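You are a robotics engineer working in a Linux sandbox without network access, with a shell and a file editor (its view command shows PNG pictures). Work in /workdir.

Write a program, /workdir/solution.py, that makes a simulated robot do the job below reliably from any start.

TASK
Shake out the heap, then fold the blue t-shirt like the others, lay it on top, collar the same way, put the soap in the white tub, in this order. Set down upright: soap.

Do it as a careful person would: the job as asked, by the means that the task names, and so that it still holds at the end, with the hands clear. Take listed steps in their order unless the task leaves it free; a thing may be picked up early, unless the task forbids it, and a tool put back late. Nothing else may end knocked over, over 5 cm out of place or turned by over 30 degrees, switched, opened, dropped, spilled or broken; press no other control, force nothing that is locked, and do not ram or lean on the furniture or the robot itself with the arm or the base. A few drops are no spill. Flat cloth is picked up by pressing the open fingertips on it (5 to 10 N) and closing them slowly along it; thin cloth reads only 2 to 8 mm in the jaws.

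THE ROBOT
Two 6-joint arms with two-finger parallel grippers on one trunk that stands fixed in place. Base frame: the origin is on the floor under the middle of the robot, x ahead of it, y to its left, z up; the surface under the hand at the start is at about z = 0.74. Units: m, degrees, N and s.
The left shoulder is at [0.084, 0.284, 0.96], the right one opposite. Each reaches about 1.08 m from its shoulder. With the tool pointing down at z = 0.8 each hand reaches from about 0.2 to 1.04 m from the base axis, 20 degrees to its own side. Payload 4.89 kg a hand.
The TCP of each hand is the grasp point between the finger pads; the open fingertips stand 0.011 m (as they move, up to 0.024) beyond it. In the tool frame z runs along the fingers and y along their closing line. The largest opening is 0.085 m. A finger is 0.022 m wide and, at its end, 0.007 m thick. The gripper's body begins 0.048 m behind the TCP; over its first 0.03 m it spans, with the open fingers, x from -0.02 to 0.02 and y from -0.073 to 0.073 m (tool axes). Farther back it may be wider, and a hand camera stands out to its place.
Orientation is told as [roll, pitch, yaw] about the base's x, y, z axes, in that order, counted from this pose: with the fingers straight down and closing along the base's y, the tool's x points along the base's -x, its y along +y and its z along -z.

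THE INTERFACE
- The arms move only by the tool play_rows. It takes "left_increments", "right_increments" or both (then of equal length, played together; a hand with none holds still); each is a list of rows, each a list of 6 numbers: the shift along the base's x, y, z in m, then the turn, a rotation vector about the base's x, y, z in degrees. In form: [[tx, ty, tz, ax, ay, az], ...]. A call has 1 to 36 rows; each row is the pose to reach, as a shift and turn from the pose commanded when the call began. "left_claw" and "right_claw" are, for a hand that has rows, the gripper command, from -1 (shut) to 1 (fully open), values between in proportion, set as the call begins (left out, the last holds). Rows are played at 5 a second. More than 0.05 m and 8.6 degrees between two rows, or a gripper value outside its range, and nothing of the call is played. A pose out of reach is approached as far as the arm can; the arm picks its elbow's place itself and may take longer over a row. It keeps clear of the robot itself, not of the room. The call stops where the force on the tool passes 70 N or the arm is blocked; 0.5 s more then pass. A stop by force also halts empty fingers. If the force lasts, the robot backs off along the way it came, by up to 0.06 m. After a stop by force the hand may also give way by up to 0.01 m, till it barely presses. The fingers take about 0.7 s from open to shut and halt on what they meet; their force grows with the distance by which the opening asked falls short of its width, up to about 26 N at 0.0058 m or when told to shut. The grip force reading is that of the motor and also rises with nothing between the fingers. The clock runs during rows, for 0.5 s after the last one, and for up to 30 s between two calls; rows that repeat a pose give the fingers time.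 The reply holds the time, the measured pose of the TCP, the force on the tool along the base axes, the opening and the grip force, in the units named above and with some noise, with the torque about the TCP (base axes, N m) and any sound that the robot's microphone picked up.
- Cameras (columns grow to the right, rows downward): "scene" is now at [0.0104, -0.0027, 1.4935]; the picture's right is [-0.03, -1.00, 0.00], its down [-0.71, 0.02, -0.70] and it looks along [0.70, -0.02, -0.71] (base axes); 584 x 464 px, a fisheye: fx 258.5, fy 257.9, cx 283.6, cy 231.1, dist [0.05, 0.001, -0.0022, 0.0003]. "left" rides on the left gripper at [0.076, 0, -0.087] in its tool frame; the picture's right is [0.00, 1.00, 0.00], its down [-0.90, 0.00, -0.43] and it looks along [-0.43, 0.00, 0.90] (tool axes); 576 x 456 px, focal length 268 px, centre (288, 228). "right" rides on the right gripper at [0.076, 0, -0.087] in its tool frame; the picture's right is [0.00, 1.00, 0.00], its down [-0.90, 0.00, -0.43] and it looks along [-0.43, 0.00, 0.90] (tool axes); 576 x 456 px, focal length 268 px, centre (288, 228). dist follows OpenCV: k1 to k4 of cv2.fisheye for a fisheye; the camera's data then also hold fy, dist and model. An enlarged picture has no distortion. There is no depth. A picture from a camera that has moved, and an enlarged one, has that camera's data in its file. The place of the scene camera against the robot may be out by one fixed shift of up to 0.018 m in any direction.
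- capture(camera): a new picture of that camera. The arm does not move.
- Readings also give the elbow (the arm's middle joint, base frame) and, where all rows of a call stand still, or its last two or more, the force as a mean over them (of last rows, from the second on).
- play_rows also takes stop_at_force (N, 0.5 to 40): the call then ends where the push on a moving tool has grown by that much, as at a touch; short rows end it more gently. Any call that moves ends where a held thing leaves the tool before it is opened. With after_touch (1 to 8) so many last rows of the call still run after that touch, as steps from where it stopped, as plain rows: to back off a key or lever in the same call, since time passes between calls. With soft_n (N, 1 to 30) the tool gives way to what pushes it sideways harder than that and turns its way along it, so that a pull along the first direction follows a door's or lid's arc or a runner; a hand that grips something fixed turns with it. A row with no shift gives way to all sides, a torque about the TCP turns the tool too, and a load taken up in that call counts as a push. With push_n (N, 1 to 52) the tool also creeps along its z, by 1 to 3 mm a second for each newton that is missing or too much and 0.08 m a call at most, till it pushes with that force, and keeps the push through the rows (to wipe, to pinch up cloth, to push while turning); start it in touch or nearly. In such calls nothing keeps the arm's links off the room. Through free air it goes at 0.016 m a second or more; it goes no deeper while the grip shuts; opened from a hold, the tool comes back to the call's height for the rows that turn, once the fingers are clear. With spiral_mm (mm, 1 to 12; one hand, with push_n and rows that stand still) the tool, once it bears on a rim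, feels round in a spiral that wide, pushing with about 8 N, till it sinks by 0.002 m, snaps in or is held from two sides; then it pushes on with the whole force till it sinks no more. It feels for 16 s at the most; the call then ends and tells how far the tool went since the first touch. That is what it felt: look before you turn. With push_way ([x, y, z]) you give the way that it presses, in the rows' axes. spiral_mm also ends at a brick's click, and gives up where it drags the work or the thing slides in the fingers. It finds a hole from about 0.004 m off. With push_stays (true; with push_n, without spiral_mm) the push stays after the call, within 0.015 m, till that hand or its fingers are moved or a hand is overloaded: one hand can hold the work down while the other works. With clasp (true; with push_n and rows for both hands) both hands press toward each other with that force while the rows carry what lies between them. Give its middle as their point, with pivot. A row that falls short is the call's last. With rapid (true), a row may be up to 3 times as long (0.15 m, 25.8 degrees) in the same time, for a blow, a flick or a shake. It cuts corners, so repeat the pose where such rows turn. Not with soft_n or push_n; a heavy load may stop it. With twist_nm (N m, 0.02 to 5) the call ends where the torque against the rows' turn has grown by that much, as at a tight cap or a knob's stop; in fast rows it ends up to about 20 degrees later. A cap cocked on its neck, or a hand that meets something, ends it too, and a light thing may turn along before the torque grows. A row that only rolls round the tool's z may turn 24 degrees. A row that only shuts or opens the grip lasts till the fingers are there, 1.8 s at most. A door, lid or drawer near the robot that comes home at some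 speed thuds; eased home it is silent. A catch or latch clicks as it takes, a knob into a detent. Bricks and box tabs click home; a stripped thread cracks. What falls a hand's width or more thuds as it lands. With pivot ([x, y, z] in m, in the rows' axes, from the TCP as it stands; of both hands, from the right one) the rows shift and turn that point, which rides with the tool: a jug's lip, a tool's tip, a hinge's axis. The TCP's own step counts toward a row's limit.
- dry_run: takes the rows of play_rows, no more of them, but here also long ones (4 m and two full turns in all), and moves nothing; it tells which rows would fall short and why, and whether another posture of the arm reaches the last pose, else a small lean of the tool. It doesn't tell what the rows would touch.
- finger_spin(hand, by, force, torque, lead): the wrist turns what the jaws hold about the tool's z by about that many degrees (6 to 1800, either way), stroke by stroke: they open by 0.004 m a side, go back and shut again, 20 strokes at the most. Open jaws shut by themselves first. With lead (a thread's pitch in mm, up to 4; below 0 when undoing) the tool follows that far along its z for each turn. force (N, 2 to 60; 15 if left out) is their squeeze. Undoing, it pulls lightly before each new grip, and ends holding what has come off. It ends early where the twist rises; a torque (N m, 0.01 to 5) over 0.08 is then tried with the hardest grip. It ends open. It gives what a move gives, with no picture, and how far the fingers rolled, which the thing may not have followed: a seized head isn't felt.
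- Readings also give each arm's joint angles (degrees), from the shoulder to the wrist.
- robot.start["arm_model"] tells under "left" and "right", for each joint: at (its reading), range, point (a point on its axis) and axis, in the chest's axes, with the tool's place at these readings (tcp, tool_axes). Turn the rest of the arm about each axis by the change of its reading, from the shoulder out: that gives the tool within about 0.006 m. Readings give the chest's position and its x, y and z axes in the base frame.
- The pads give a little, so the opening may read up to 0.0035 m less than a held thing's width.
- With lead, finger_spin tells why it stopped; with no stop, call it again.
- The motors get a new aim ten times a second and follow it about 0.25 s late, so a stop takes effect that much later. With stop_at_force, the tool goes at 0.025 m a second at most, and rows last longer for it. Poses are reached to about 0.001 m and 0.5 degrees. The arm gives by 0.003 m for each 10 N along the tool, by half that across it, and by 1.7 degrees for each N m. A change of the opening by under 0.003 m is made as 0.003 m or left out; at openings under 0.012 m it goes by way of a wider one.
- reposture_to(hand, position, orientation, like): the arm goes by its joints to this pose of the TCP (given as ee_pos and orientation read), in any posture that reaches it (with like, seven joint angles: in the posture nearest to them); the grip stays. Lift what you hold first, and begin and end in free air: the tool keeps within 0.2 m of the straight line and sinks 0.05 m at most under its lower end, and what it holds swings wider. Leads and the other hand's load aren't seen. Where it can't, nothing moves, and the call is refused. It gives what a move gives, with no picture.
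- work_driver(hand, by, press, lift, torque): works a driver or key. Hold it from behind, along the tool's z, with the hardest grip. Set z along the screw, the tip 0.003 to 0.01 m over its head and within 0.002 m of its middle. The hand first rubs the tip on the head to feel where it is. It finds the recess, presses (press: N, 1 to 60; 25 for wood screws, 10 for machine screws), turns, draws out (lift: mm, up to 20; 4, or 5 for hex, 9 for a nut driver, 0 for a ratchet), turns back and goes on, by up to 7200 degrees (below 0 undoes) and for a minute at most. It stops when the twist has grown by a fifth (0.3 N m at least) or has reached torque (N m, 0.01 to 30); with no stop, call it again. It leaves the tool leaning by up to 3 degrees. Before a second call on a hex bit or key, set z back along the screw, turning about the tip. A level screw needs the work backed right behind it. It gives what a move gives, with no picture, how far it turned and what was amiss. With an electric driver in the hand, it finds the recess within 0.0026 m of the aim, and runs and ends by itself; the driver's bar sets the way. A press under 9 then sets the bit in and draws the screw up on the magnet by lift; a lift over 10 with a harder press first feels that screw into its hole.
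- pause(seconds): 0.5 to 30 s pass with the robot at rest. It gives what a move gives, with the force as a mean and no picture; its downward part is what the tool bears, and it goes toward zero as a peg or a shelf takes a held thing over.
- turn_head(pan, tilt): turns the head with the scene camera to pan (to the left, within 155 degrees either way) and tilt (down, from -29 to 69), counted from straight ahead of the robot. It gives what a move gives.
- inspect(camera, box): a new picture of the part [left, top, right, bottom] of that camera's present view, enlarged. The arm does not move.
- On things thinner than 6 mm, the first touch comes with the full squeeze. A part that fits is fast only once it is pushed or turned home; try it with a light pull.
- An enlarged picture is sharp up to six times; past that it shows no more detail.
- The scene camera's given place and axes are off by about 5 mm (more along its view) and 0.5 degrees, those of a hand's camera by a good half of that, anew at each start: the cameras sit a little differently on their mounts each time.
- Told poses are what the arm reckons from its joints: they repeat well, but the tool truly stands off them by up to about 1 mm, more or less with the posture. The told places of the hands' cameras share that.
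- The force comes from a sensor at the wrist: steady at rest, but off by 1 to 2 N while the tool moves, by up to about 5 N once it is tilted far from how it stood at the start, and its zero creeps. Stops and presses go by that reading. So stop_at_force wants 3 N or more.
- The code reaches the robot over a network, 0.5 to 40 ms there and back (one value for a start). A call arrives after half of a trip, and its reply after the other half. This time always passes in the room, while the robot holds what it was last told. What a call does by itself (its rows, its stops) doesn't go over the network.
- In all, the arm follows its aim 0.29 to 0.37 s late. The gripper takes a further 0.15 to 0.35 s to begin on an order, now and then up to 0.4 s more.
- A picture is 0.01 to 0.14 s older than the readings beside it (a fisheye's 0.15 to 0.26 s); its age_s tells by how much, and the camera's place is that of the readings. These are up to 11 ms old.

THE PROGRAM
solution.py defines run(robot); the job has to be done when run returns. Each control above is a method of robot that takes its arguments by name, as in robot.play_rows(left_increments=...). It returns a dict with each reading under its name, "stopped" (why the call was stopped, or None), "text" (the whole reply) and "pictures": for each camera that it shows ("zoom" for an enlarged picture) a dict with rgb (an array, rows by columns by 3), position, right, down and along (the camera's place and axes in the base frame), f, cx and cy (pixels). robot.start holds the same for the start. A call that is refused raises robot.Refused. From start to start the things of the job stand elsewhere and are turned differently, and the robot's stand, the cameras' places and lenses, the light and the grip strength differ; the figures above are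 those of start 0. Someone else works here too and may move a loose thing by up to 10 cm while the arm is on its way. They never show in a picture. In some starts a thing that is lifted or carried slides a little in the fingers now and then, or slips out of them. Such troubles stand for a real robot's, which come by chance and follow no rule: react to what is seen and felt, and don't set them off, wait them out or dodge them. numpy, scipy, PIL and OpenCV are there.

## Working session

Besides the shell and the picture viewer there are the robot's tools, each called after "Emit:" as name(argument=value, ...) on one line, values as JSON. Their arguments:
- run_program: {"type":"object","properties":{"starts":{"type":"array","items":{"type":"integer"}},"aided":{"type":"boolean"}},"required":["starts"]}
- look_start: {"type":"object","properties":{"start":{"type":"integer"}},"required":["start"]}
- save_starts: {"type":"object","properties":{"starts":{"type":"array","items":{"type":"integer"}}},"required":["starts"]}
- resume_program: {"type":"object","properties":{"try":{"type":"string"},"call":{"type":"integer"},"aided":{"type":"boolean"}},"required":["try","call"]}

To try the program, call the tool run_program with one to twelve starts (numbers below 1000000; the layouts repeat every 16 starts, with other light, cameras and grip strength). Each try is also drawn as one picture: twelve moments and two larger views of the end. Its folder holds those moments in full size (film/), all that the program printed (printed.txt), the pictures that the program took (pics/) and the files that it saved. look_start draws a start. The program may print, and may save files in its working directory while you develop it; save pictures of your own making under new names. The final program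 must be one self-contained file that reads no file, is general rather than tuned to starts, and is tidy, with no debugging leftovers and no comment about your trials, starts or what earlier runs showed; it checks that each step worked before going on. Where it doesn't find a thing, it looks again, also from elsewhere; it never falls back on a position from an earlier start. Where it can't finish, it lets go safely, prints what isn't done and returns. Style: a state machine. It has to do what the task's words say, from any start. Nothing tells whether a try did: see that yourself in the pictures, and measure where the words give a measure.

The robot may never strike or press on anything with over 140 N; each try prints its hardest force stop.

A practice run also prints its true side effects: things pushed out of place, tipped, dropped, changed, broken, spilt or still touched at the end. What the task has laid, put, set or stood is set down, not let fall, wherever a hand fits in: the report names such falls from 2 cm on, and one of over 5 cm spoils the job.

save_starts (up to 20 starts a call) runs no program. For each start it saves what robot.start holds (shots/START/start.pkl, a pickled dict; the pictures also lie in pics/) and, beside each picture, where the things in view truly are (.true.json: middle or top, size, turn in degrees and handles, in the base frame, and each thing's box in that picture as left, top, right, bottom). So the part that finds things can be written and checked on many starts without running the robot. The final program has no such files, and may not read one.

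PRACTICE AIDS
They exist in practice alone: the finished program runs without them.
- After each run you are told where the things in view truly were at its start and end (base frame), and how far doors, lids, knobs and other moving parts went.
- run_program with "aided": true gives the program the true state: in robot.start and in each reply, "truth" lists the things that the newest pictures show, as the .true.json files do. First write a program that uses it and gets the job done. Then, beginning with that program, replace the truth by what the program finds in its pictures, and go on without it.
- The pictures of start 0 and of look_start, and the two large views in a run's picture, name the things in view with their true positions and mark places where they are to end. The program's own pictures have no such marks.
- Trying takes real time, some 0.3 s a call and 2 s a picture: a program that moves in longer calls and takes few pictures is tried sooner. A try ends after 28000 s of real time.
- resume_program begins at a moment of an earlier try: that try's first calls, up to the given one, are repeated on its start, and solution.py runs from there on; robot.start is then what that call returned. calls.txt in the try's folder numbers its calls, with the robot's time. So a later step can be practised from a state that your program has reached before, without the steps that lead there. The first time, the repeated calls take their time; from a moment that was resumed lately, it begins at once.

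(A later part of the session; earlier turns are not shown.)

```bash
cd /workdir; ls; ls dev dev/parts; wc -l dev/parts/*; cat dev/parts/10_geometry.py dev/parts/20_body.py
```

```text
dev
pics
runs
shots
solution.py
start0
dev:
__pycache__
body.py
build.py
cal_test.py
core.py
dry.py
exp1.py
exp2.py
exp3.py
exp4.py
exp5.py
exp6.py
fake.py
kin.py
lib.py
mont.py
parts
rows.py
sol.py
t_collar.py
t_layout.py
tail.py
v
viz.py

dev/parts:
10_geometry.py
20_body.py
30_sight.py
40_shirt.py
50_work.py
60_job.py
70_fold.py
90_run.py
  138 dev/parts/10_geometry.py
  148 dev/parts/20_body.py
  184 dev/parts/30_sight.py
  130 dev/parts/40_shirt.py
  146 dev/parts/50_work.py
  191 dev/parts/60_job.py
    4 dev/parts/70_fold.py
    2 dev/parts/90_run.py
  943 total
"""Shake out the blue t-shirt, fold it, lay it on the pile and put the soap in the white tub.

Places are in the base frame (m, degrees); a height is counted from the table top.
A hand's pose is [x, y, height, yaw, lean x, lean y]: where its shut fingertips are,
its turn about the fingers, and how far and which way the fingers point off plumb.
"""
from dataclasses import dataclass, replace
from itertools import product

import cv2
import numpy as np
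from scipy.ndimage import gaussian_filter1d, map_coordinates
from scipy.optimize import least_squares

HANDS = ("left", "right")
SIDE = {"left": 1, "right": -1}
OTHER = {"left": "right", "right": "left"}
TABLE_Z = 0.74
TABLE_DEPTH = 0.7
UP = np.array([0.0, 0.0, 1.0])
AHEAD = np.array([1.0, 0.0])

TIP = 0.024                                   # shut fingertips beyond the TCP
WIDE = 0.085                                  # largest opening
EMPTY = 0.0009                                # shut jaws that read less hold nothing
OUTWARD_YAW = {"left": -90, "right": 90}      # jaws closing along x, camera outward
MIDDLE_YAW = {"left": -16, "right": 35}       # middle of the wrist's range
ARM_GAP = 0.14                                # least room between the two arms' axes


class Trouble(Exception):
    """A step did not go as planned."""


# ---------------------------------------------------------------- geometry

def length(v):
    return np.linalg.norm(v, axis=-1)


def unit(v):
    v = np.asarray(v, float)
    return v / (length(v)[..., None] + 1e-12)


def perp(v):
    """The vector turned a quarter turn to the left."""
    return np.stack([-v[..., 1], v[..., 0]], -1)


def heading(degrees):
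    return np.stack([np.cos(np.radians(degrees)), np.sin(np.radians(degrees))], -1)


def angle_of(v):
    return np.degrees(np.arctan2(v[..., 1], v[..., 0]))


def wrap(degrees, period=360):
    return (degrees + period / 2) % period - period / 2


def at(xy, height):
    return np.array([xy[0], xy[1], TABLE_Z + height])


def spin(x, y, z):
    """The matrix of a rotation vector in degrees."""
    return cv2.Rodrigues(np.radians([x, y, z], dtype=float))[0]


def spin_vector(matrix):
    return np.degrees(cv2.Rodrigues(matrix)[0].ravel())


def pose(xy, height, yaw, lean=(0, 0)):
    return np.array([xy[0], xy[1], height, yaw, lean[0], lean[1]], float)


def raised(p, height):
    return pose(p, height, p[3], p[4:])


def rotation(p):
    return spin(p[5], -p[4], 0) @ spin(0, 0, p[3])


def tool(p):
    """The TCP and the rotation of a pose."""
    turn = rotation(p)
    return at(p, p[2]) + TIP * turn[:, 2], turn


def hand_points(p, opening):
    """Outermost points of the fingers, the gripper, its camera and the wrist, as x, y, height."""
    slabs = [(-0.011, 0.011, opening / 2 + 0.007, 0.013 * (opening / WIDE) ** 2.3),
             (-0.018, 0.018, opening / 4 + 0.045, 0.055),
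             (-0.02, 0.02, 0.073, 0.075),
             (-0.1, 0.04, 0.028, 0.095),
             (-0.1, 0.04, 0.04, 0.135),
             (-0.055, 0.055, 0.055, 0.21)]
    points = [(x, y, z) for back, front, half, z in slabs for x in (back, front) for y in (-half, 0, half)]
    return p[:3] + np.array(points) @ rotation(p).T


@dataclass
class Box:
    """An upright box on the table; its length runs along its yaw."""
    size: tuple
    foot: float = 0.0
    centre: np.ndarray = None
    yaw: float = 0.0

    @property
    def top(self):
        return self.foot + self.size[2]

    @property
    def axes(self):
        return heading(np.array([self.yaw, self.yaw + 90]))

    def corners(self):
        signs = np.array([(1, 1), (-1, 1), (-1, -1), (1, -1)])
        return self.centre + signs * self.size[:2] / 2 @ self.axes

    def distance(self, points):
        """How far each of the points (x, y, height) is outside; below zero inside."""
        flat = np.abs((points[:, :2] - self.centre) @ self.axes.T) - np.array(self.size[:2]) / 2
        out = np.c_[flat, points[:, 2] - self.top]
        return length(np.maximum(out, 0)) + np.minimum(out.max(1), 0)


TRAY = Box((0.30, 0.26, 0.012))
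PILE = Box((0.24, 0.21, 0.015), foot=0.03)
TUB = Box((0.30, 0.23, 0.075))
SOAP = Box((0.09, 0.03, 0.056), foot=0.004)


# ---------------------------------------------------------------- the robot

class Arm:
    """Reach and outline of one arm, from the robot's own model."""

    def __init__(self, model, chest):
        joints = np.array(model["point"]) + chest
        axis = unit(model["axis"][1])
        fingers = np.array(model["tool_axes"][2])
        hand = np.array(model["tcp"]) + chest - joints[5]
        self.base = joints[0]
        self.upper, self.fore = (length(v - (v @ axis) * axis)
                                 for v in (joints[3] - joints[1], joints[4] - joints[3]))
        self.offset = (joints[5] - joints[0]) @ axis
        self.hand = hand @ fingers
        self.link = length(hand - self.hand * fingers)

    def wrist(self, p):
        """The forearm's end, the two wrist bends and the TCP, seen from the shoulder."""
        tcp, turn = tool(p)
        x, y, z = turn[:, 2]
        outer = tcp + self.hand * turn[:, 2] - self.base
        pan = np.arctan2(outer[1], outer[0]) - np.arcsin(np.clip(self.offset / np.hypot(*outer[:2]), -1, 1))
        s, c = np.sin(pan), np.cos(pan)
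        inner = outer - self.link * unit([c * z, s * z, -c * x - s * y])
        normal = np.array([-s, c, 0])
        return inner - (inner @ normal) * normal, inner, outer, tcp - self.base

    def slack(self, p):
        """How much reach is left at this pose."""
        return self.upper + self.fore - length(self.wrist(p)[0])

    def fit(self, p):
        """The same fingertip place, with the fingers leaning outward as far as the reach asks."""
        step = np.r_[0, 0, 0, 0, 2 * unit(p[:2] - self.base[:2])]
        slack = self.slack(p)
        while slack < 0.01 and length(p[4:]) < 62:
            better = self.slack(p + step)
            if better <= slack:
                break
            p, slack = p + step, better
        return p

    def bones(self, p):
        """Points along the middle of the links."""
        wrist = self.wrist(p)
        way = unit(wrist[0])
        span = min(length(wrist[0]), self.upper + self.fore - 1e-4)
        along = (self.upper ** 2 - self.fore ** 2 + span ** 2) / (2 * span)
        elbow = along * way + np.sqrt(self.upper ** 2 - along ** 2) * unit(UP - way * way[2])
        aside = 1.3 * (wrist[1] - wrist[0])
        knots = np.array([aside, elbow + aside, elbow, *wrist]) + self.base
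        return np.concatenate([np.linspace(a, b, n) for a, b, n in zip(knots, knots[1:], (14, 5, 16, 6, 5, 10))])


class Body:
    """Moves the hands through poses and takes pictures."""

    def __init__(self, robot):
        self.robot = robot
        self.now = dict(robot.start)
        chest = np.array(robot.start["chest position"])
        self.arms = {h: Arm(robot.start["arm_model"][h], chest) for h in HANDS}

    def call(self, name, **arguments):
        try:
            reply = getattr(self.robot, name)(**arguments)
        except self.robot.Refused as refusal:
            raise Trouble(f"{name} was refused: {refusal}") from None
        self.now.update(reply)
        return reply

    def opening(self, hand):
        return self.now[hand + "_opening"]

    def pose(self, hand):
        roll, pitch, yaw = self.now[hand + "_orientation"]
        turn = spin(0, 0, yaw) @ spin(0, pitch, 0) @ spin(roll, 0, 0)
        fingers = -turn[:, 2]
        lean = unit(fingers[:2]) * np.degrees(np.arccos(np.clip(-fingers[2], -1, 1)))
        yaw = angle_of((spin(-lean[1], lean[0], 0) @ turn)[:2, 0])
        tip = self.now[hand + "_ee_pos"] + TIP * fingers
        return pose(tip, tip[2] - TABLE_Z, MIDDLE_YAW[hand] + wrap(yaw - MIDDLE_YAW[hand]), lean)

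    def gap(self, poses):
        """The room between the arms; a hand without a pose stays where it is."""
        a, b = (self.arms[h].bones(poses[h] if h in poses else self.pose(h)) for h in HANDS)
        return length(a[:, None] - b).min()

    def rows(self, paths, speed):
        """The poses of the hands, five a second, through the waypoints of their paths."""
        def between(a, b, pace):
            step = b - a
            far = (length(step[:, :3]) + TIP * np.radians(length(step[:, 4:]))).max()
            count = max(far / (0.199 * pace), length(step[:, 3:]).max() / (33 * max(pace, 0.25)), 0.5)
            return np.linspace(a, b, int(np.ceil(count)) + 1)[1:]

        count = max(map(len, paths.values()))
        keys = np.stack([[self.pose(h), *path, *path[-1:] * (count - len(path))] for h, path in paths.items()], 1)
        rows = [keys[0]]
        for a, b, pace in zip(keys, keys[1:], np.broadcast_to(speed, count)):
            for row in between(a, b, pace):
                fitted = np.array([self.arms[h].fit(p) for h, p in zip(paths, row)])
                rows.extend(between(rows[-1], fitted, 0.25 if pace <= 0.25 else 0.75))
        return np.array(rows)

    def move(self, paths, speed=0.25, opening=None, rest=0, **options):
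        """Plays the hands' paths together. Returns whether the touch that was asked for ended them."""
        rows = self.rows(paths, speed)
        rows = np.concatenate([rows, *[rows[-1:]] * rest])
        if np.max(speed) > 0.25:
            options["rapid"] = True
        for first in range(0, len(rows) - 1, 36):
            arguments = dict(options)
            for k, hand in enumerate(paths):
                origin, turn = tool(rows[first, k])
                arguments[hand + "_increments"] = [np.r_[p - origin, spin_vector(r @ turn.T)].tolist()
                                                   for p, r in map(tool, rows[first + 1:first + 37, k])]
                if first == 0 and opening is not None:
                    arguments[hand + "_claw"] = 2 * opening / WIDE - 1
            reply = self.call("play_rows", **arguments)
            if reply["stopped"] and "stop_at_force" in options and "arm" not in reply["stopped"]:
                return True
            if reply["stopped"] or any("out of reach" in key for key in reply):
                raise Trouble(f"a move ended early: {reply['stopped'] or 'out of reach'}")
        return False

    def stay(self, hands, rows=1, opening=None, **options):
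        """Holds the hands in place, to work the jaws or to press."""
        for hand in hands:
            options[hand + "_increments"] = [[0.0] * 6] * rows
            if opening is not None:
                options[hand + "_claw"] = 2 * opening / WIDE - 1
        self.call("play_rows", **options)

    def capture(self, camera):
        return self.call("capture", camera=camera)["pictures"][camera]

    def enlarge(self, camera, picture, centre, half):
        """A close picture of the stretch of table around a place, framed in a plain one."""
        corners = [at(centre + np.multiply(half, signs), h) for signs in product((-1, 1), repeat=2) for h in (0, 0.06)]
        pixels = project(picture, np.array(corners))
        limit = np.array(picture["rgb"].shape[1::-1])
        low = np.clip(pixels.min(0), 0, limit - 40)
        high = np.clip(pixels.max(0), low + 40, limit)
        return self.call("inspect", camera=camera, box=[int(v) for v in (*low, *high)])["pictures"]["zoom"]
```

```bash
cd /workdir; cat dev/parts/30_sight.py
```

```text
# ---------------------------------------------------------------- seeing

def project(picture, points):
    """The pixels at which points of the base frame appear."""
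    offset = points - np.array(picture["position"])
    x, y, z = (offset @ np.array(picture[axis]) for axis in ("right", "down", "along"))
    if picture.get("model") == "fisheye":
        radius = np.hypot(x, y) + 1e-12
        angle = np.arctan2(radius, z)
        scale = angle * np.polyval([*picture["dist"][::-1], 1], angle ** 2) / radius
    else:
        scale = 1 / np.maximum(z, 1e-3)
    return np.stack([picture["cx"] + picture["f"] * scale * x,
                     picture["cy"] + picture.get("fy", picture["f"]) * scale * y], -1)


def opened(mask, size):
    return cv2.morphologyEx(mask.astype(np.uint8), cv2.MORPH_OPEN, np.ones((size, size), np.uint8))


def area_of(outline):
    """Signed: positive for an outline that runs anticlockwise."""
    return (perp(outline) * np.roll(outline, -1, 0)).sum() / 2


def square_up(outline, model):
    """The box around a roughly rectangular outline, turned as its four sides are on the mean."""
    yaw = cv2.minAreaRect(outline.astype(np.float32))[2]
    for _ in range(2):
        slants = []
        for way in heading(yaw + np.arange(0, 360, 90)):
            out, along = (outline - outline.mean(0)) @ way, (outline - outline.mean(0)) @ perp(way)
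            side = (out > 0) & (np.abs(along) < 0.33 * np.ptp(along))
            slants.append(np.polyfit(along[side], out[side], 1)[0] if side.sum() > 5 else 0)
        yaw -= np.degrees(np.mean(slants))
    axes = heading(np.array([yaw, yaw + 90]))
    low, high = np.percentile(outline @ axes.T, [1, 99], axis=0)
    return replace(model, size=(*(high - low), model.size[2]), centre=(low + high) / 2 @ axes, yaw=yaw)


def turned_to(box, yaw):
    """The same box, told from the side that faces most nearly that way."""
    quarters = round(wrap(yaw - box.yaw) / 90)
    size = (box.size[1], box.size[0], box.size[2]) if quarters % 2 else box.size
    return replace(box, size=size, yaw=yaw + wrap(box.yaw - yaw, 90))


def collar_zone(box):
    """Places where the collar seam of a folded shirt runs if the box's yaw points to the collar."""
    grid = np.array(list(product(np.arange(0.016, 0.075, 0.001), np.arange(-0.045, 0.046, 0.003))))
    return box.centre + np.c_[box.size[0] / 2 - grid[:, 0], grid[:, 1]] @ box.axes


class View:
    """A picture redrawn as a plan of a stretch of the table, with its colours sorted."""

    def __init__(self, picture, centre, half, height=0.004, grain=0.0015):
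        self.eye = np.array(picture["position"]) - at((0, 0), 0)
        self.corner, self.height, self.grain = np.add(centre, half), height, grain
        rows, columns = np.indices(np.round(2 * np.array(half) / grain).astype(int))
        self.xy = self.corner - grain * np.stack([rows, columns], -1)
        pixels = project(picture, np.dstack([self.xy, np.full(rows.shape, TABLE_Z + height)])).astype(np.float32)
        self.rgb = cv2.remap(picture["rgb"], pixels, None, cv2.INTER_LINEAR)
        self.seen = ((pixels > 1) & (pixels < np.array(picture["rgb"].shape[1::-1]) - 2)).all(-1)
        r, g, b = cv2.split(np.log(cv2.GaussianBlur(self.rgb.astype(np.float32), (0, 0), 0.8) + 4))
        self.light, red, yellow = g, r - g, g - b
        lit = self.seen & (np.maximum(r, b) > np.log(28))
        woody = lit & (red > -0.03) & (red < 0.4) & (yellow > 0.17) & (yellow < 0.75)
        wood_red, wood_yellow, wood_light = (np.median(c[woody]) if woody.any() else 0 for c in (red, yellow, g))
        cool = lit & (red + yellow < -0.3)
        bright = lit & (g > wood_light - 0.9)
        self.blue = cool & (yellow < 0.25 * (red + yellow))
        self.teal = cool & ~self.blue
        self.red = lit & (red > 0.47) & (yellow < 0.55 * red)
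        self.yellow = lit & (yellow - red > wood_yellow - wood_red + 0.17) & (red > -0.06)
        self.white = bright & (np.abs(red - 0.02) < 0.13) & (yellow > -0.1) & (yellow < 0.55 * wood_yellow)
        self.wood = woody & (yellow > 0.55 * wood_yellow) & ~self.yellow

    def cells(self, xy):
        """Row and column of places."""
        return (self.corner - xy) / self.grain

    def sample(self, layer, xy):
        return map_coordinates(layer.astype(np.float32), np.moveaxis(self.cells(xy), -1, 0), order=1)

    def inside(self, outline):
        mask = np.zeros(self.seen.shape, np.uint8)
        cv2.fillPoly(mask, [np.round(self.cells(outline)[:, ::-1]).astype(np.int32)], 1)
        return mask > 0

    def blobs(self, mask, least):
        """The outlines of the patches of at least that area, anticlockwise, the largest first."""
        contours, _ = cv2.findContours(opened(mask, 2 if self.grain > 0.002 else 3), cv2.RETR_EXTERNAL,
                                       cv2.CHAIN_APPROX_NONE)
        outlines = [self.corner - self.grain * c[:, 0, ::-1] for c in contours if len(c) > 8]
        outlines = [o if area_of(o) > 0 else o[::-1] for o in outlines]
        return sorted((o for o in outlines if area_of(o) >= least), key=area_of, reverse=True)

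    def shadow(self, xy, height):
        """Where places at that height show in this plan."""
        return self.eye[:2] + (xy - self.eye[:2]) * (self.eye[2] - self.height) / (self.eye[2] - height)

    def beside(self, mask, outline):
        """Which points of an outline have that colour close by."""
        reach = 2 * round(0.012 / self.grain) + 1
        return self.sample(cv2.dilate(opened(mask, 2), np.ones((reach, reach), np.uint8)), outline) > 0.5

    def fit_box(self, edge, model, taper=0.0):
        """The box whose silhouette passes best through the edge points, and the misfit."""
        points = edge[::max(1, len(edge) // 120)]

        def misfit(v):
            box = replace(model, centre=v[:2], yaw=v[2])
            top = box.corners()
            foot = top + taper * unit(box.centre - top)
            top, foot = self.shadow(top, box.top), self.shadow(foot, box.foot)
            ways = np.r_[box.axes, perp(unit(top - foot))]
            ways = np.r_[ways, -ways].T
            return (points @ ways - (np.r_[top, foot] @ ways).max(0)).max(1)

        middle = (edge.min(0) + edge.max(0)) / 2
        guess = 2 * middle - self.shadow(middle, (model.foot + model.top) / 2)
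        starts = sorted((np.r_[guess, yaw] for yaw in range(-90, 90, 15)), key=lambda v: np.abs(misfit(v)).mean())
        fit = min((least_squares(misfit, v, loss="soft_l1", f_scale=0.002, x_scale=[0.01, 0.01, 5], max_nfev=25)
                   for v in starts[:3]), key=lambda f: f.cost)
        return replace(model, centre=fit.x[:2], yaw=wrap(fit.x[2], 180)), np.abs(fit.fun).mean()

    def best_box(self, edges, model, tolerance, taper=0.0):
        enough = 0.9 * sum(model.size[:2]) / self.grain
        fits = [self.fit_box(edge, model, taper) for edge in edges[:4] if len(edge) > enough]
        box, misfit = min(fits, key=lambda f: f[1], default=(None, np.inf))
        return box if misfit < tolerance else None

    def lifted(self, outline, height):
        """Where an outline of this plan truly is if it lies at that height."""
        return self.eye[:2] + (outline - self.eye[:2]) * (self.eye[2] - height) / (self.eye[2] - self.height)

    def stitching(self, xy):
        """How strongly dark seam lines show around these places."""
        lines = cv2.GaussianBlur(self.light, (0, 0), 0.003 / self.grain) - self.light
        return np.percentile(self.sample(lines, xy), 96)

    def find_pile(self):
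        """The red top shirt, known by the teal tray around it; its yaw points to its collar."""
        for top in self.blobs(self.red, 0.03):
            box = square_up(self.lifted(top, PILE.foot), PILE)
            whole = np.abs(np.sort(box.size[:2]) - np.sort(PILE.size[:2])).max() < 0.035
            if whole and self.beside(self.teal, top + 0.008 * unit(top - top.mean(0))).mean() > 0.25:
                sides = [turned_to(box, box.yaw + turn) for turn in (0, 90, 180, 270)]
                best = max(sides, key=lambda side: self.stitching(self.shadow(collar_zone(side), PILE.top)))
                return replace(best, yaw=wrap(best.yaw))
        return None

    def find_tub(self):
        wood = np.concatenate([np.empty((0, 2)), *self.blobs(self.wood, 0.02)])
        if not len(wood):
            return None
        table = self.inside(cv2.convexHull(wood.astype(np.float32))[:, 0])
        outlines = self.blobs(opened(self.white & table, round(0.02 / self.grain)), 0.035)
        return self.best_box([o[self.beside(self.wood, o)] for o in outlines], TUB, 0.009, taper=0.02)

    def soap_outlines(self, beyond):
        """Yellow patches of the soap's size on the table and off the shirt, whose print is yellow too."""
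        mask = self.yellow & (self.xy[..., 0] > beyond)
        for outline in self.blobs(self.blue, 0.01)[:1]:
            mask &= ~self.inside(outline)
        size = 2 * round(0.003 / self.grain) + 1
        mask = cv2.morphologyEx(mask.astype(np.uint8), cv2.MORPH_CLOSE, np.ones((size, size), np.uint8))
        return [o for o in self.blobs(mask, 0.0016) if area_of(o) < 0.016]

    def find_soap(self, beyond, tolerance=0.003):
        return self.best_box(self.soap_outlines(beyond), SOAP, tolerance)

    def find_table_edge(self, beyond):
        """The x of the table's near edge: where the wood ends, short of a place known to be on it."""
        wood = self.wood.astype(np.float32)
        bare = (self.seen & ~self.wood & ~self.blue & ~self.teal & ~self.red).astype(np.float32)
        band = max(2, round(0.015 / self.grain))
        score = [(wood[k - band:k].mean(0) * bare[k:k + band].mean(0)).mean() for k in range(band, len(wood) - band)]
        x = self.xy[band:len(wood) - band, 0, 0] + self.grain / 2
        score = np.where(x < beyond, score, 0)
        return x[score.argmax()] if score.max() > 0.15 else None
```

```bash
cd /workdir; cat dev/parts/40_shirt.py
```

```text
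@dataclass
class Collar:
    neck: np.ndarray        # midway between the two neck points
    up: np.ndarray          # from the hem toward the neck
    ends: dict              # for each hand, the outline index of the neck point on the wearer's same side
    face_up: bool
    doubt: float


class Shirt:
    """The blue shirt's outline in a view, and what can be told from it."""
    STEP = 0.002

    def __init__(self, view):
        self.view = view
        patches = view.blobs(view.blue, 0.008)
        if not patches:
            raise Trouble("the blue shirt is not in view")
        hull = view.inside(cv2.convexHull(patches[0].astype(np.float32))[:, 0])
        cloth = view.inside(patches[0]) | (hull & (view.blue | opened(view.yellow | view.white, 5).astype(bool)))
        cloth = cv2.morphologyEx(cloth.astype(np.uint8), cv2.MORPH_CLOSE, np.ones((3, 3), np.uint8))
        line = gaussian_filter1d(view.blobs(cloth, 0.004)[0], 1.2, axis=0, mode="wrap")
        run = np.r_[0, np.cumsum(length(np.roll(line, -1, 0) - line))]
        marks = np.arange(0, run[-1], self.STEP)
        self.outline = np.stack([np.interp(marks, run[:-1], c, period=run[-1]) for c in line.T], 1)
        self.mask = view.inside(self.outline)
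        self.points = view.xy[self.mask]
        self.centre = self.points.mean(0)
        self.area = area_of(self.outline)

    def point(self, index):
        return self.outline[np.round(index).astype(int) % len(self.outline)]

    def inward(self, place, radius=0.04):
        """The way into the cloth from a place on its outline."""
        return unit(self.points[length(self.points - place) < radius].mean(0) - place)

    def farthest(self, way):
        return self.outline[(self.outline @ way).argmax()]

    def sharpness(self):
        """By how many degrees the outline turns at each of its points."""
        index = np.arange(len(self.outline))
        return wrap(angle_of(self.point(index + 14) - self.outline) - angle_of(self.outline - self.point(index - 14)))

    def ends(self):
        """The two corners that lie farthest apart, the one farther from the robot first."""
        bonus = 0.0002 * np.clip(self.sharpness(), 0, 110)
        score = length(self.outline[:, None] - self.outline) + bonus[:, None] + bonus
        return sorted(self.outline[list(np.unravel_index(score.argmax(), score.shape))], key=lambda p: -p[0])

    def collars(self):
        """Stretches of the outline shaped like a neck between two sloping shoulders, the likeliest first."""
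        first, count = np.meshgrid(np.arange(len(self.outline)), np.arange(50, 78, 2), indexing="ij")
        a, b = self.point(first), self.point(first + count)
        span, across = length(b - a), unit(b - a)
        down = perp(across)
        neck = self.point(first[..., None] + count[..., None] * np.linspace(0.1, 0.9, 9)) - a[..., None, :]
        depths = (neck * down[..., None, :]).sum(-1)
        curve = 1 - np.abs(2 * (neck * across[..., None, :]).sum(-1) / span[..., None] - 1) ** 2.5
        dip = (depths * curve).sum(-1) / ((curve ** 2).sum(-1) + 1e-9)
        doubt = ((span - 0.118) / 0.008) ** 2 + ((dip - 0.015) / 0.007) ** 2
        doubt += ((depths - dip[..., None] * curve) ** 2).mean(-1) / 0.002 ** 2
        for sign, start in ((-1, first), (1, first + count)):
            shoulder = self.point(start[..., None] + sign * np.arange(6, 43, 6)) - self.point(start)[..., None, :]
            way = unit(shoulder[..., -1, :])
            slope = np.degrees(np.arctan2((way * down).sum(-1), sign * (way * across).sum(-1)))
            doubt += ((slope - 33) / 11) ** 2 + ((shoulder * perp(way)[..., None, :]).sum(-1) ** 2).mean(-1) / 0.004 ** 2
        found = []
        for k in zip(*np.unravel_index(np.argsort(doubt, axis=None)[:150], doubt.shape)):
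            middle = (a[k] + b[k]) / 2
            if all(length(middle - other.neck) > 0.04 for other in found):
                sun = length(self.points - middle - 0.135 * down[k]) < 0.055
                face_up = self.view.yellow[self.mask][sun].sum() * self.view.grain ** 2 > 0.0002
                ends = (first[k], first[k] + count[k])
                found.append(Collar(middle, -down[k], dict(zip(HANDS, ends if face_up else ends[::-1])),
                                    face_up, doubt[k]))
        return found

    def collar(self):
        found = self.collars()
        return found[0] if found[0].doubt < 6.5 else None

    def along_shoulder(self, collar, hand, distance):
        """The outline's point that far outward from that hand's neck point."""
        outward = np.sign(collar.ends[hand] - collar.ends[OTHER[hand]])
        return self.point(collar.ends[hand] + outward * np.asarray(distance) / self.STEP)

    def sleeve_tip(self, collar, hand):
        stretch = self.along_shoulder(collar, hand, np.arange(0.12, 0.29, self.STEP))
        return stretch[length(stretch - collar.neck).argmax()]

    def lay_out(self):
        """The shirt's frame and corners if its body lies flat with the hem toward the robot, else None."""
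        hem = {h: self.farthest(np.array([-1.0, SIDE[h]])) for h in HANDS}
        origin, up = (hem["left"] + hem["right"]) / 2, -perp(unit(hem["left"] - hem["right"]))
        sides = [Frame(origin, up).span(self.outline, height) for height in (0.05, 0.1, 0.15, 0.2)]
        widths = [length(hem["left"] - hem["right"]), *np.ptp(sides, axis=1)]
        if min(widths) < 0.295 or max(widths) > 0.35 or np.abs(np.mean(sides, axis=1)).max() > 0.03:
            return None
        return Frame(origin, up)


@dataclass
class Frame:
    """Places on a garment: how far up from an origin, and how far to the left of it."""
    origin: np.ndarray
    up: np.ndarray

    @property
    def left(self):
        return perp(self.up)

    def place(self, up, left):
        return self.origin + up * self.up + left * self.left

    def measure(self, xy):
        return (xy - self.origin) @ self.up, (xy - self.origin) @ self.left

    def span(self, outline, height):
        """Where the outline's right and left sides are at that height."""
        up, left = self.measure(outline)
        band = left[np.abs(up - height) < 0.008]
        return (band.min(), band.max()) if len(band) else (0.0, 0.0)

    def reach(self, outline, offset):
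        """Where the outline's lower and upper ends are at that offset from the middle."""
        return Frame(self.origin, -self.left).span(outline, -offset)
```

```bash
cd /workdir; cat dev/parts/50_work.py
```

```text
# ---------------------------------------------------------------- working at the table

@dataclass
class Grip:
    place: np.ndarray       # between the fingertips
    inward: np.ndarray      # the jaws close along this line
    yaw: float              # of the two yaws that do so, the one nearer to this is taken
    scoop: float = 0.0      # lean of the fingers toward inward
    slew: float = 60.0      # how far the closing line may be turned to gain reach or room


class Bench:
    """What stands on the table, and the hand movements that all the steps share."""

    def __init__(self, robot):
        self.body = Body(robot)
        self.edge = self.pile = self.soap = self.tub = None
        self.lane = 0.0

    def obstacles(self):
        wall = Box((0.2, 4.0, 1.0), centre=np.array([self.edge + TABLE_DEPTH + 0.1, 0.0]))
        tray = replace(TRAY, centre=self.pile.centre, yaw=self.pile.yaw)
        return [wall, tray, self.pile, self.tub, replace(self.soap, size=(0.11, 0.05, 0.06))]

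    def room(self, points, obstacles=None):
        return min(box.distance(points).min() for box in obstacles or self.obstacles())

    def free_span(self, near, far):
        """The right and left ends of the bare table between the tub and the pile, over that stretch of x."""
        xs, ys = np.arange(self.edge + near, self.edge + far, 0.02), np.arange(-0.4, 0.6, 0.005)
        places = np.array([(x, y, 0.0) for y in ys for x in xs])
        _, tray, _, tub, soap = self.obstacles()
        right, left = (np.any(blocked.reshape(len(ys), -1), axis=1) for blocked in
                       (tub.distance(places) < 0.01, (tray.distance(places) < 0) | (soap.distance(places) < 0.025)))
        return ys[right].max(initial=-0.4), ys[left & (ys > ys[right].max(initial=-0.4))].min(initial=0.6)

    def choose_lane(self):
        """The y of the strip of table on which the shirt is worked."""
        right, left = self.free_span(0.1, 0.45)
        spare = max(0.0, (left - right) / 2 - 0.27)
        self.lane = float(np.clip(0.03, (left + right) / 2 - spare, (left + right) / 2 + spare))

    def spot(self, depth, aside=0.0):
        return np.array([self.edge + depth, self.lane + aside])

    def overlook(self, hand, place, height):
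        """The pose from which a hand's camera sees down on a place."""
        return pose(place - [0, SIDE[hand] * 0.02], height, OUTWARD_YAW[hand])

    def parked(self, hand):
        return self.overlook(hand, self.pile.centre if hand == "left" else self.tub.centre, 0.42)

    def travel(self, goals, opening=WIDE, then=None):
        """Takes the hands up, over to their goals and on to the poses of then; one by one if they would meet."""
        body = self.body
        starts = {h: body.pose(h) for h in goals}
        lifts = {h: raised(p, max(p[2], 0.13)) for h, p in starts.items()}
        overs = {h: raised(p, max(p[2], 0.13)) for h, p in goals.items()}
        orders = [[overs]] + [[{**lifts, first: overs[first]}, overs] for first in goals if len(goals) > 1]

        def tightest(order):
            stops = [lifts, *order]
            return min(body.gap({h: body.arms[h].fit(a[h] + t * (b[h] - a[h])) for h in goals})
                       for a, b in zip(stops, stops[1:]) for t in np.linspace(0.1, 0.9, 7))

        order = orders[0] if tightest(orders[0]) > ARM_GAP + 0.02 else max(orders, key=tightest)
        stops = [lifts, *order, goals] + ([{**goals, **then}] if then else [])
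        body.move({h: [stop[h] for stop in stops] for h in goals}, [0.4] + [0.6] * len(order) + [0.4, 0.2][:1 + bool(then)],
                  opening, rest=0 if then else 1)

    def pinch_poses(self, hand, grip, opening):
        """Poses for a pinch that are in reach and clear of other things, each with its awkwardness."""
        arm, obstacles, found = self.body.arms[hand], self.obstacles(), []
        yaw = grip.yaw + wrap(angle_of(grip.inward) - 90 - grip.yaw, 180)
        slews = [s for s in range(-60, 61, 15) if abs(s) <= grip.slew]
        options = sorted((abs(slew) + 0.9 * abs(tilt) + 1.5 * abs(tip), slew, tilt, tip)
                         for slew, tilt, tip in product(slews, range(-45, 46, 5), (-20, -10, 0, 10, 20)))
        for cost, slew, tilt, tip in options:
            closing = heading(yaw + slew + 90)
            closing *= np.sign(closing @ grip.inward)
            p = pose(grip.place, 0, yaw + slew, tilt * heading(yaw + slew) + (grip.scoop + tip) * closing)
            if abs(p[3] - MIDDLE_YAW[hand]) > 172 or arm.slack(raised(p, 0.03)) < 0.012:
                continue
            points = hand_points(p, opening)
            p[2] = -points[:6, 2].min()
            points[:, 2] += p[2]
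            on_table = points[6:][points[6:, 0] > self.edge - 0.02]
            if self.room(points[6:], obstacles) > 0.012 and self.room(points[:6], obstacles) > 0.004 \
                    and on_table[:, 2].min(initial=1) > 0.015:
                found.append((cost, p))
                if len(found) == 60:
                    break
        return found

    def plan_pinch(self, grips, opening):
        """The least awkward poses for these grips that keep the arms apart, or None."""
        choices = {h: self.pinch_poses(h, grip, opening) for h, grip in grips.items()}
        bones = {h: [self.body.arms[h].bones(p) for _, p in found] for h, found in choices.items()}
        picks = product(*(range(len(found)) for found in choices.values()))
        for pick in sorted(picks, key=lambda pick: sum(choices[h][k][0] for h, k in zip(grips, pick))):
            pair = [bones[h][k] for h, k in zip(grips, pick)]
            if len(pair) == 1 or length(pair[0][:, None] - pair[1]).min() > ARM_GAP + 0.01:
                return {h: choices[h][k][1] for h, k in zip(grips, pick)}
        return None

    def pinch(self, poses, opening, force=7, thickness=0.008):
        """Presses the open fingertips on the cloth, shuts them along it and checks the hold."""
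        if poses is None:
            raise Trouble("the cloth cannot be reached where it should be pinched")
        self.travel({h: raised(poses[h], 0.08) if h in poses else self.parked(h) for h in HANDS}, opening,
                    then={h: raised(p, p[2] + thickness) for h, p in poses.items()})
        self.body.stay(poses, 3, push_n=force)
        self.body.stay(poses, 1, 0.0, push_n=force)
        self.check_hold(poses)
        return {h: self.body.pose(h) for h in poses}

    def check_hold(self, hands):
        if any(self.body.opening(h) < EMPTY for h in hands):
            raise Trouble("a hand does not hold the cloth")

    def carry(self, stops, speed=0.25, **options):
        """Moves the holding hands through stops, each a pose for every one of them, and checks the hold."""
        self.body.move({h: [stop[h] for stop in stops] for h in stops[0]}, speed, **options)
        self.check_hold(stops[0])

    def shake(self, stop):
        low = {h: raised(p, p[2] - 0.1) for h, p in stop.items()}
        self.carry([low, low, stop, stop] * 2, 0.6, rest=1)

    def track(self, view):
        """Notes where the tub or the soap stand now, as far as a view shows them."""
        self.soap = view.find_soap(self.edge, 0.002) or self.soap

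    def look(self):
        """Sees the shirt from above, and where the things beside it stand by now."""
        body = self.body
        self.travel({"left": pose(self.spot(0.2, 0.07), 0.46, OUTWARD_YAW["left"]), "right": self.parked("right")})
        self.tub = View(body.capture("right"), self.tub.centre, (0.32, 0.32), grain=0.003).find_tub() or self.tub
        picture = body.capture("left")
        close = body.enlarge("left", picture, self.spot(0.28), (0.3, 0.27))
        view = View(close, self.spot(0.28), (0.34, 0.33))
        self.track(view)
        self.choose_lane()
        return Shirt(view)
```

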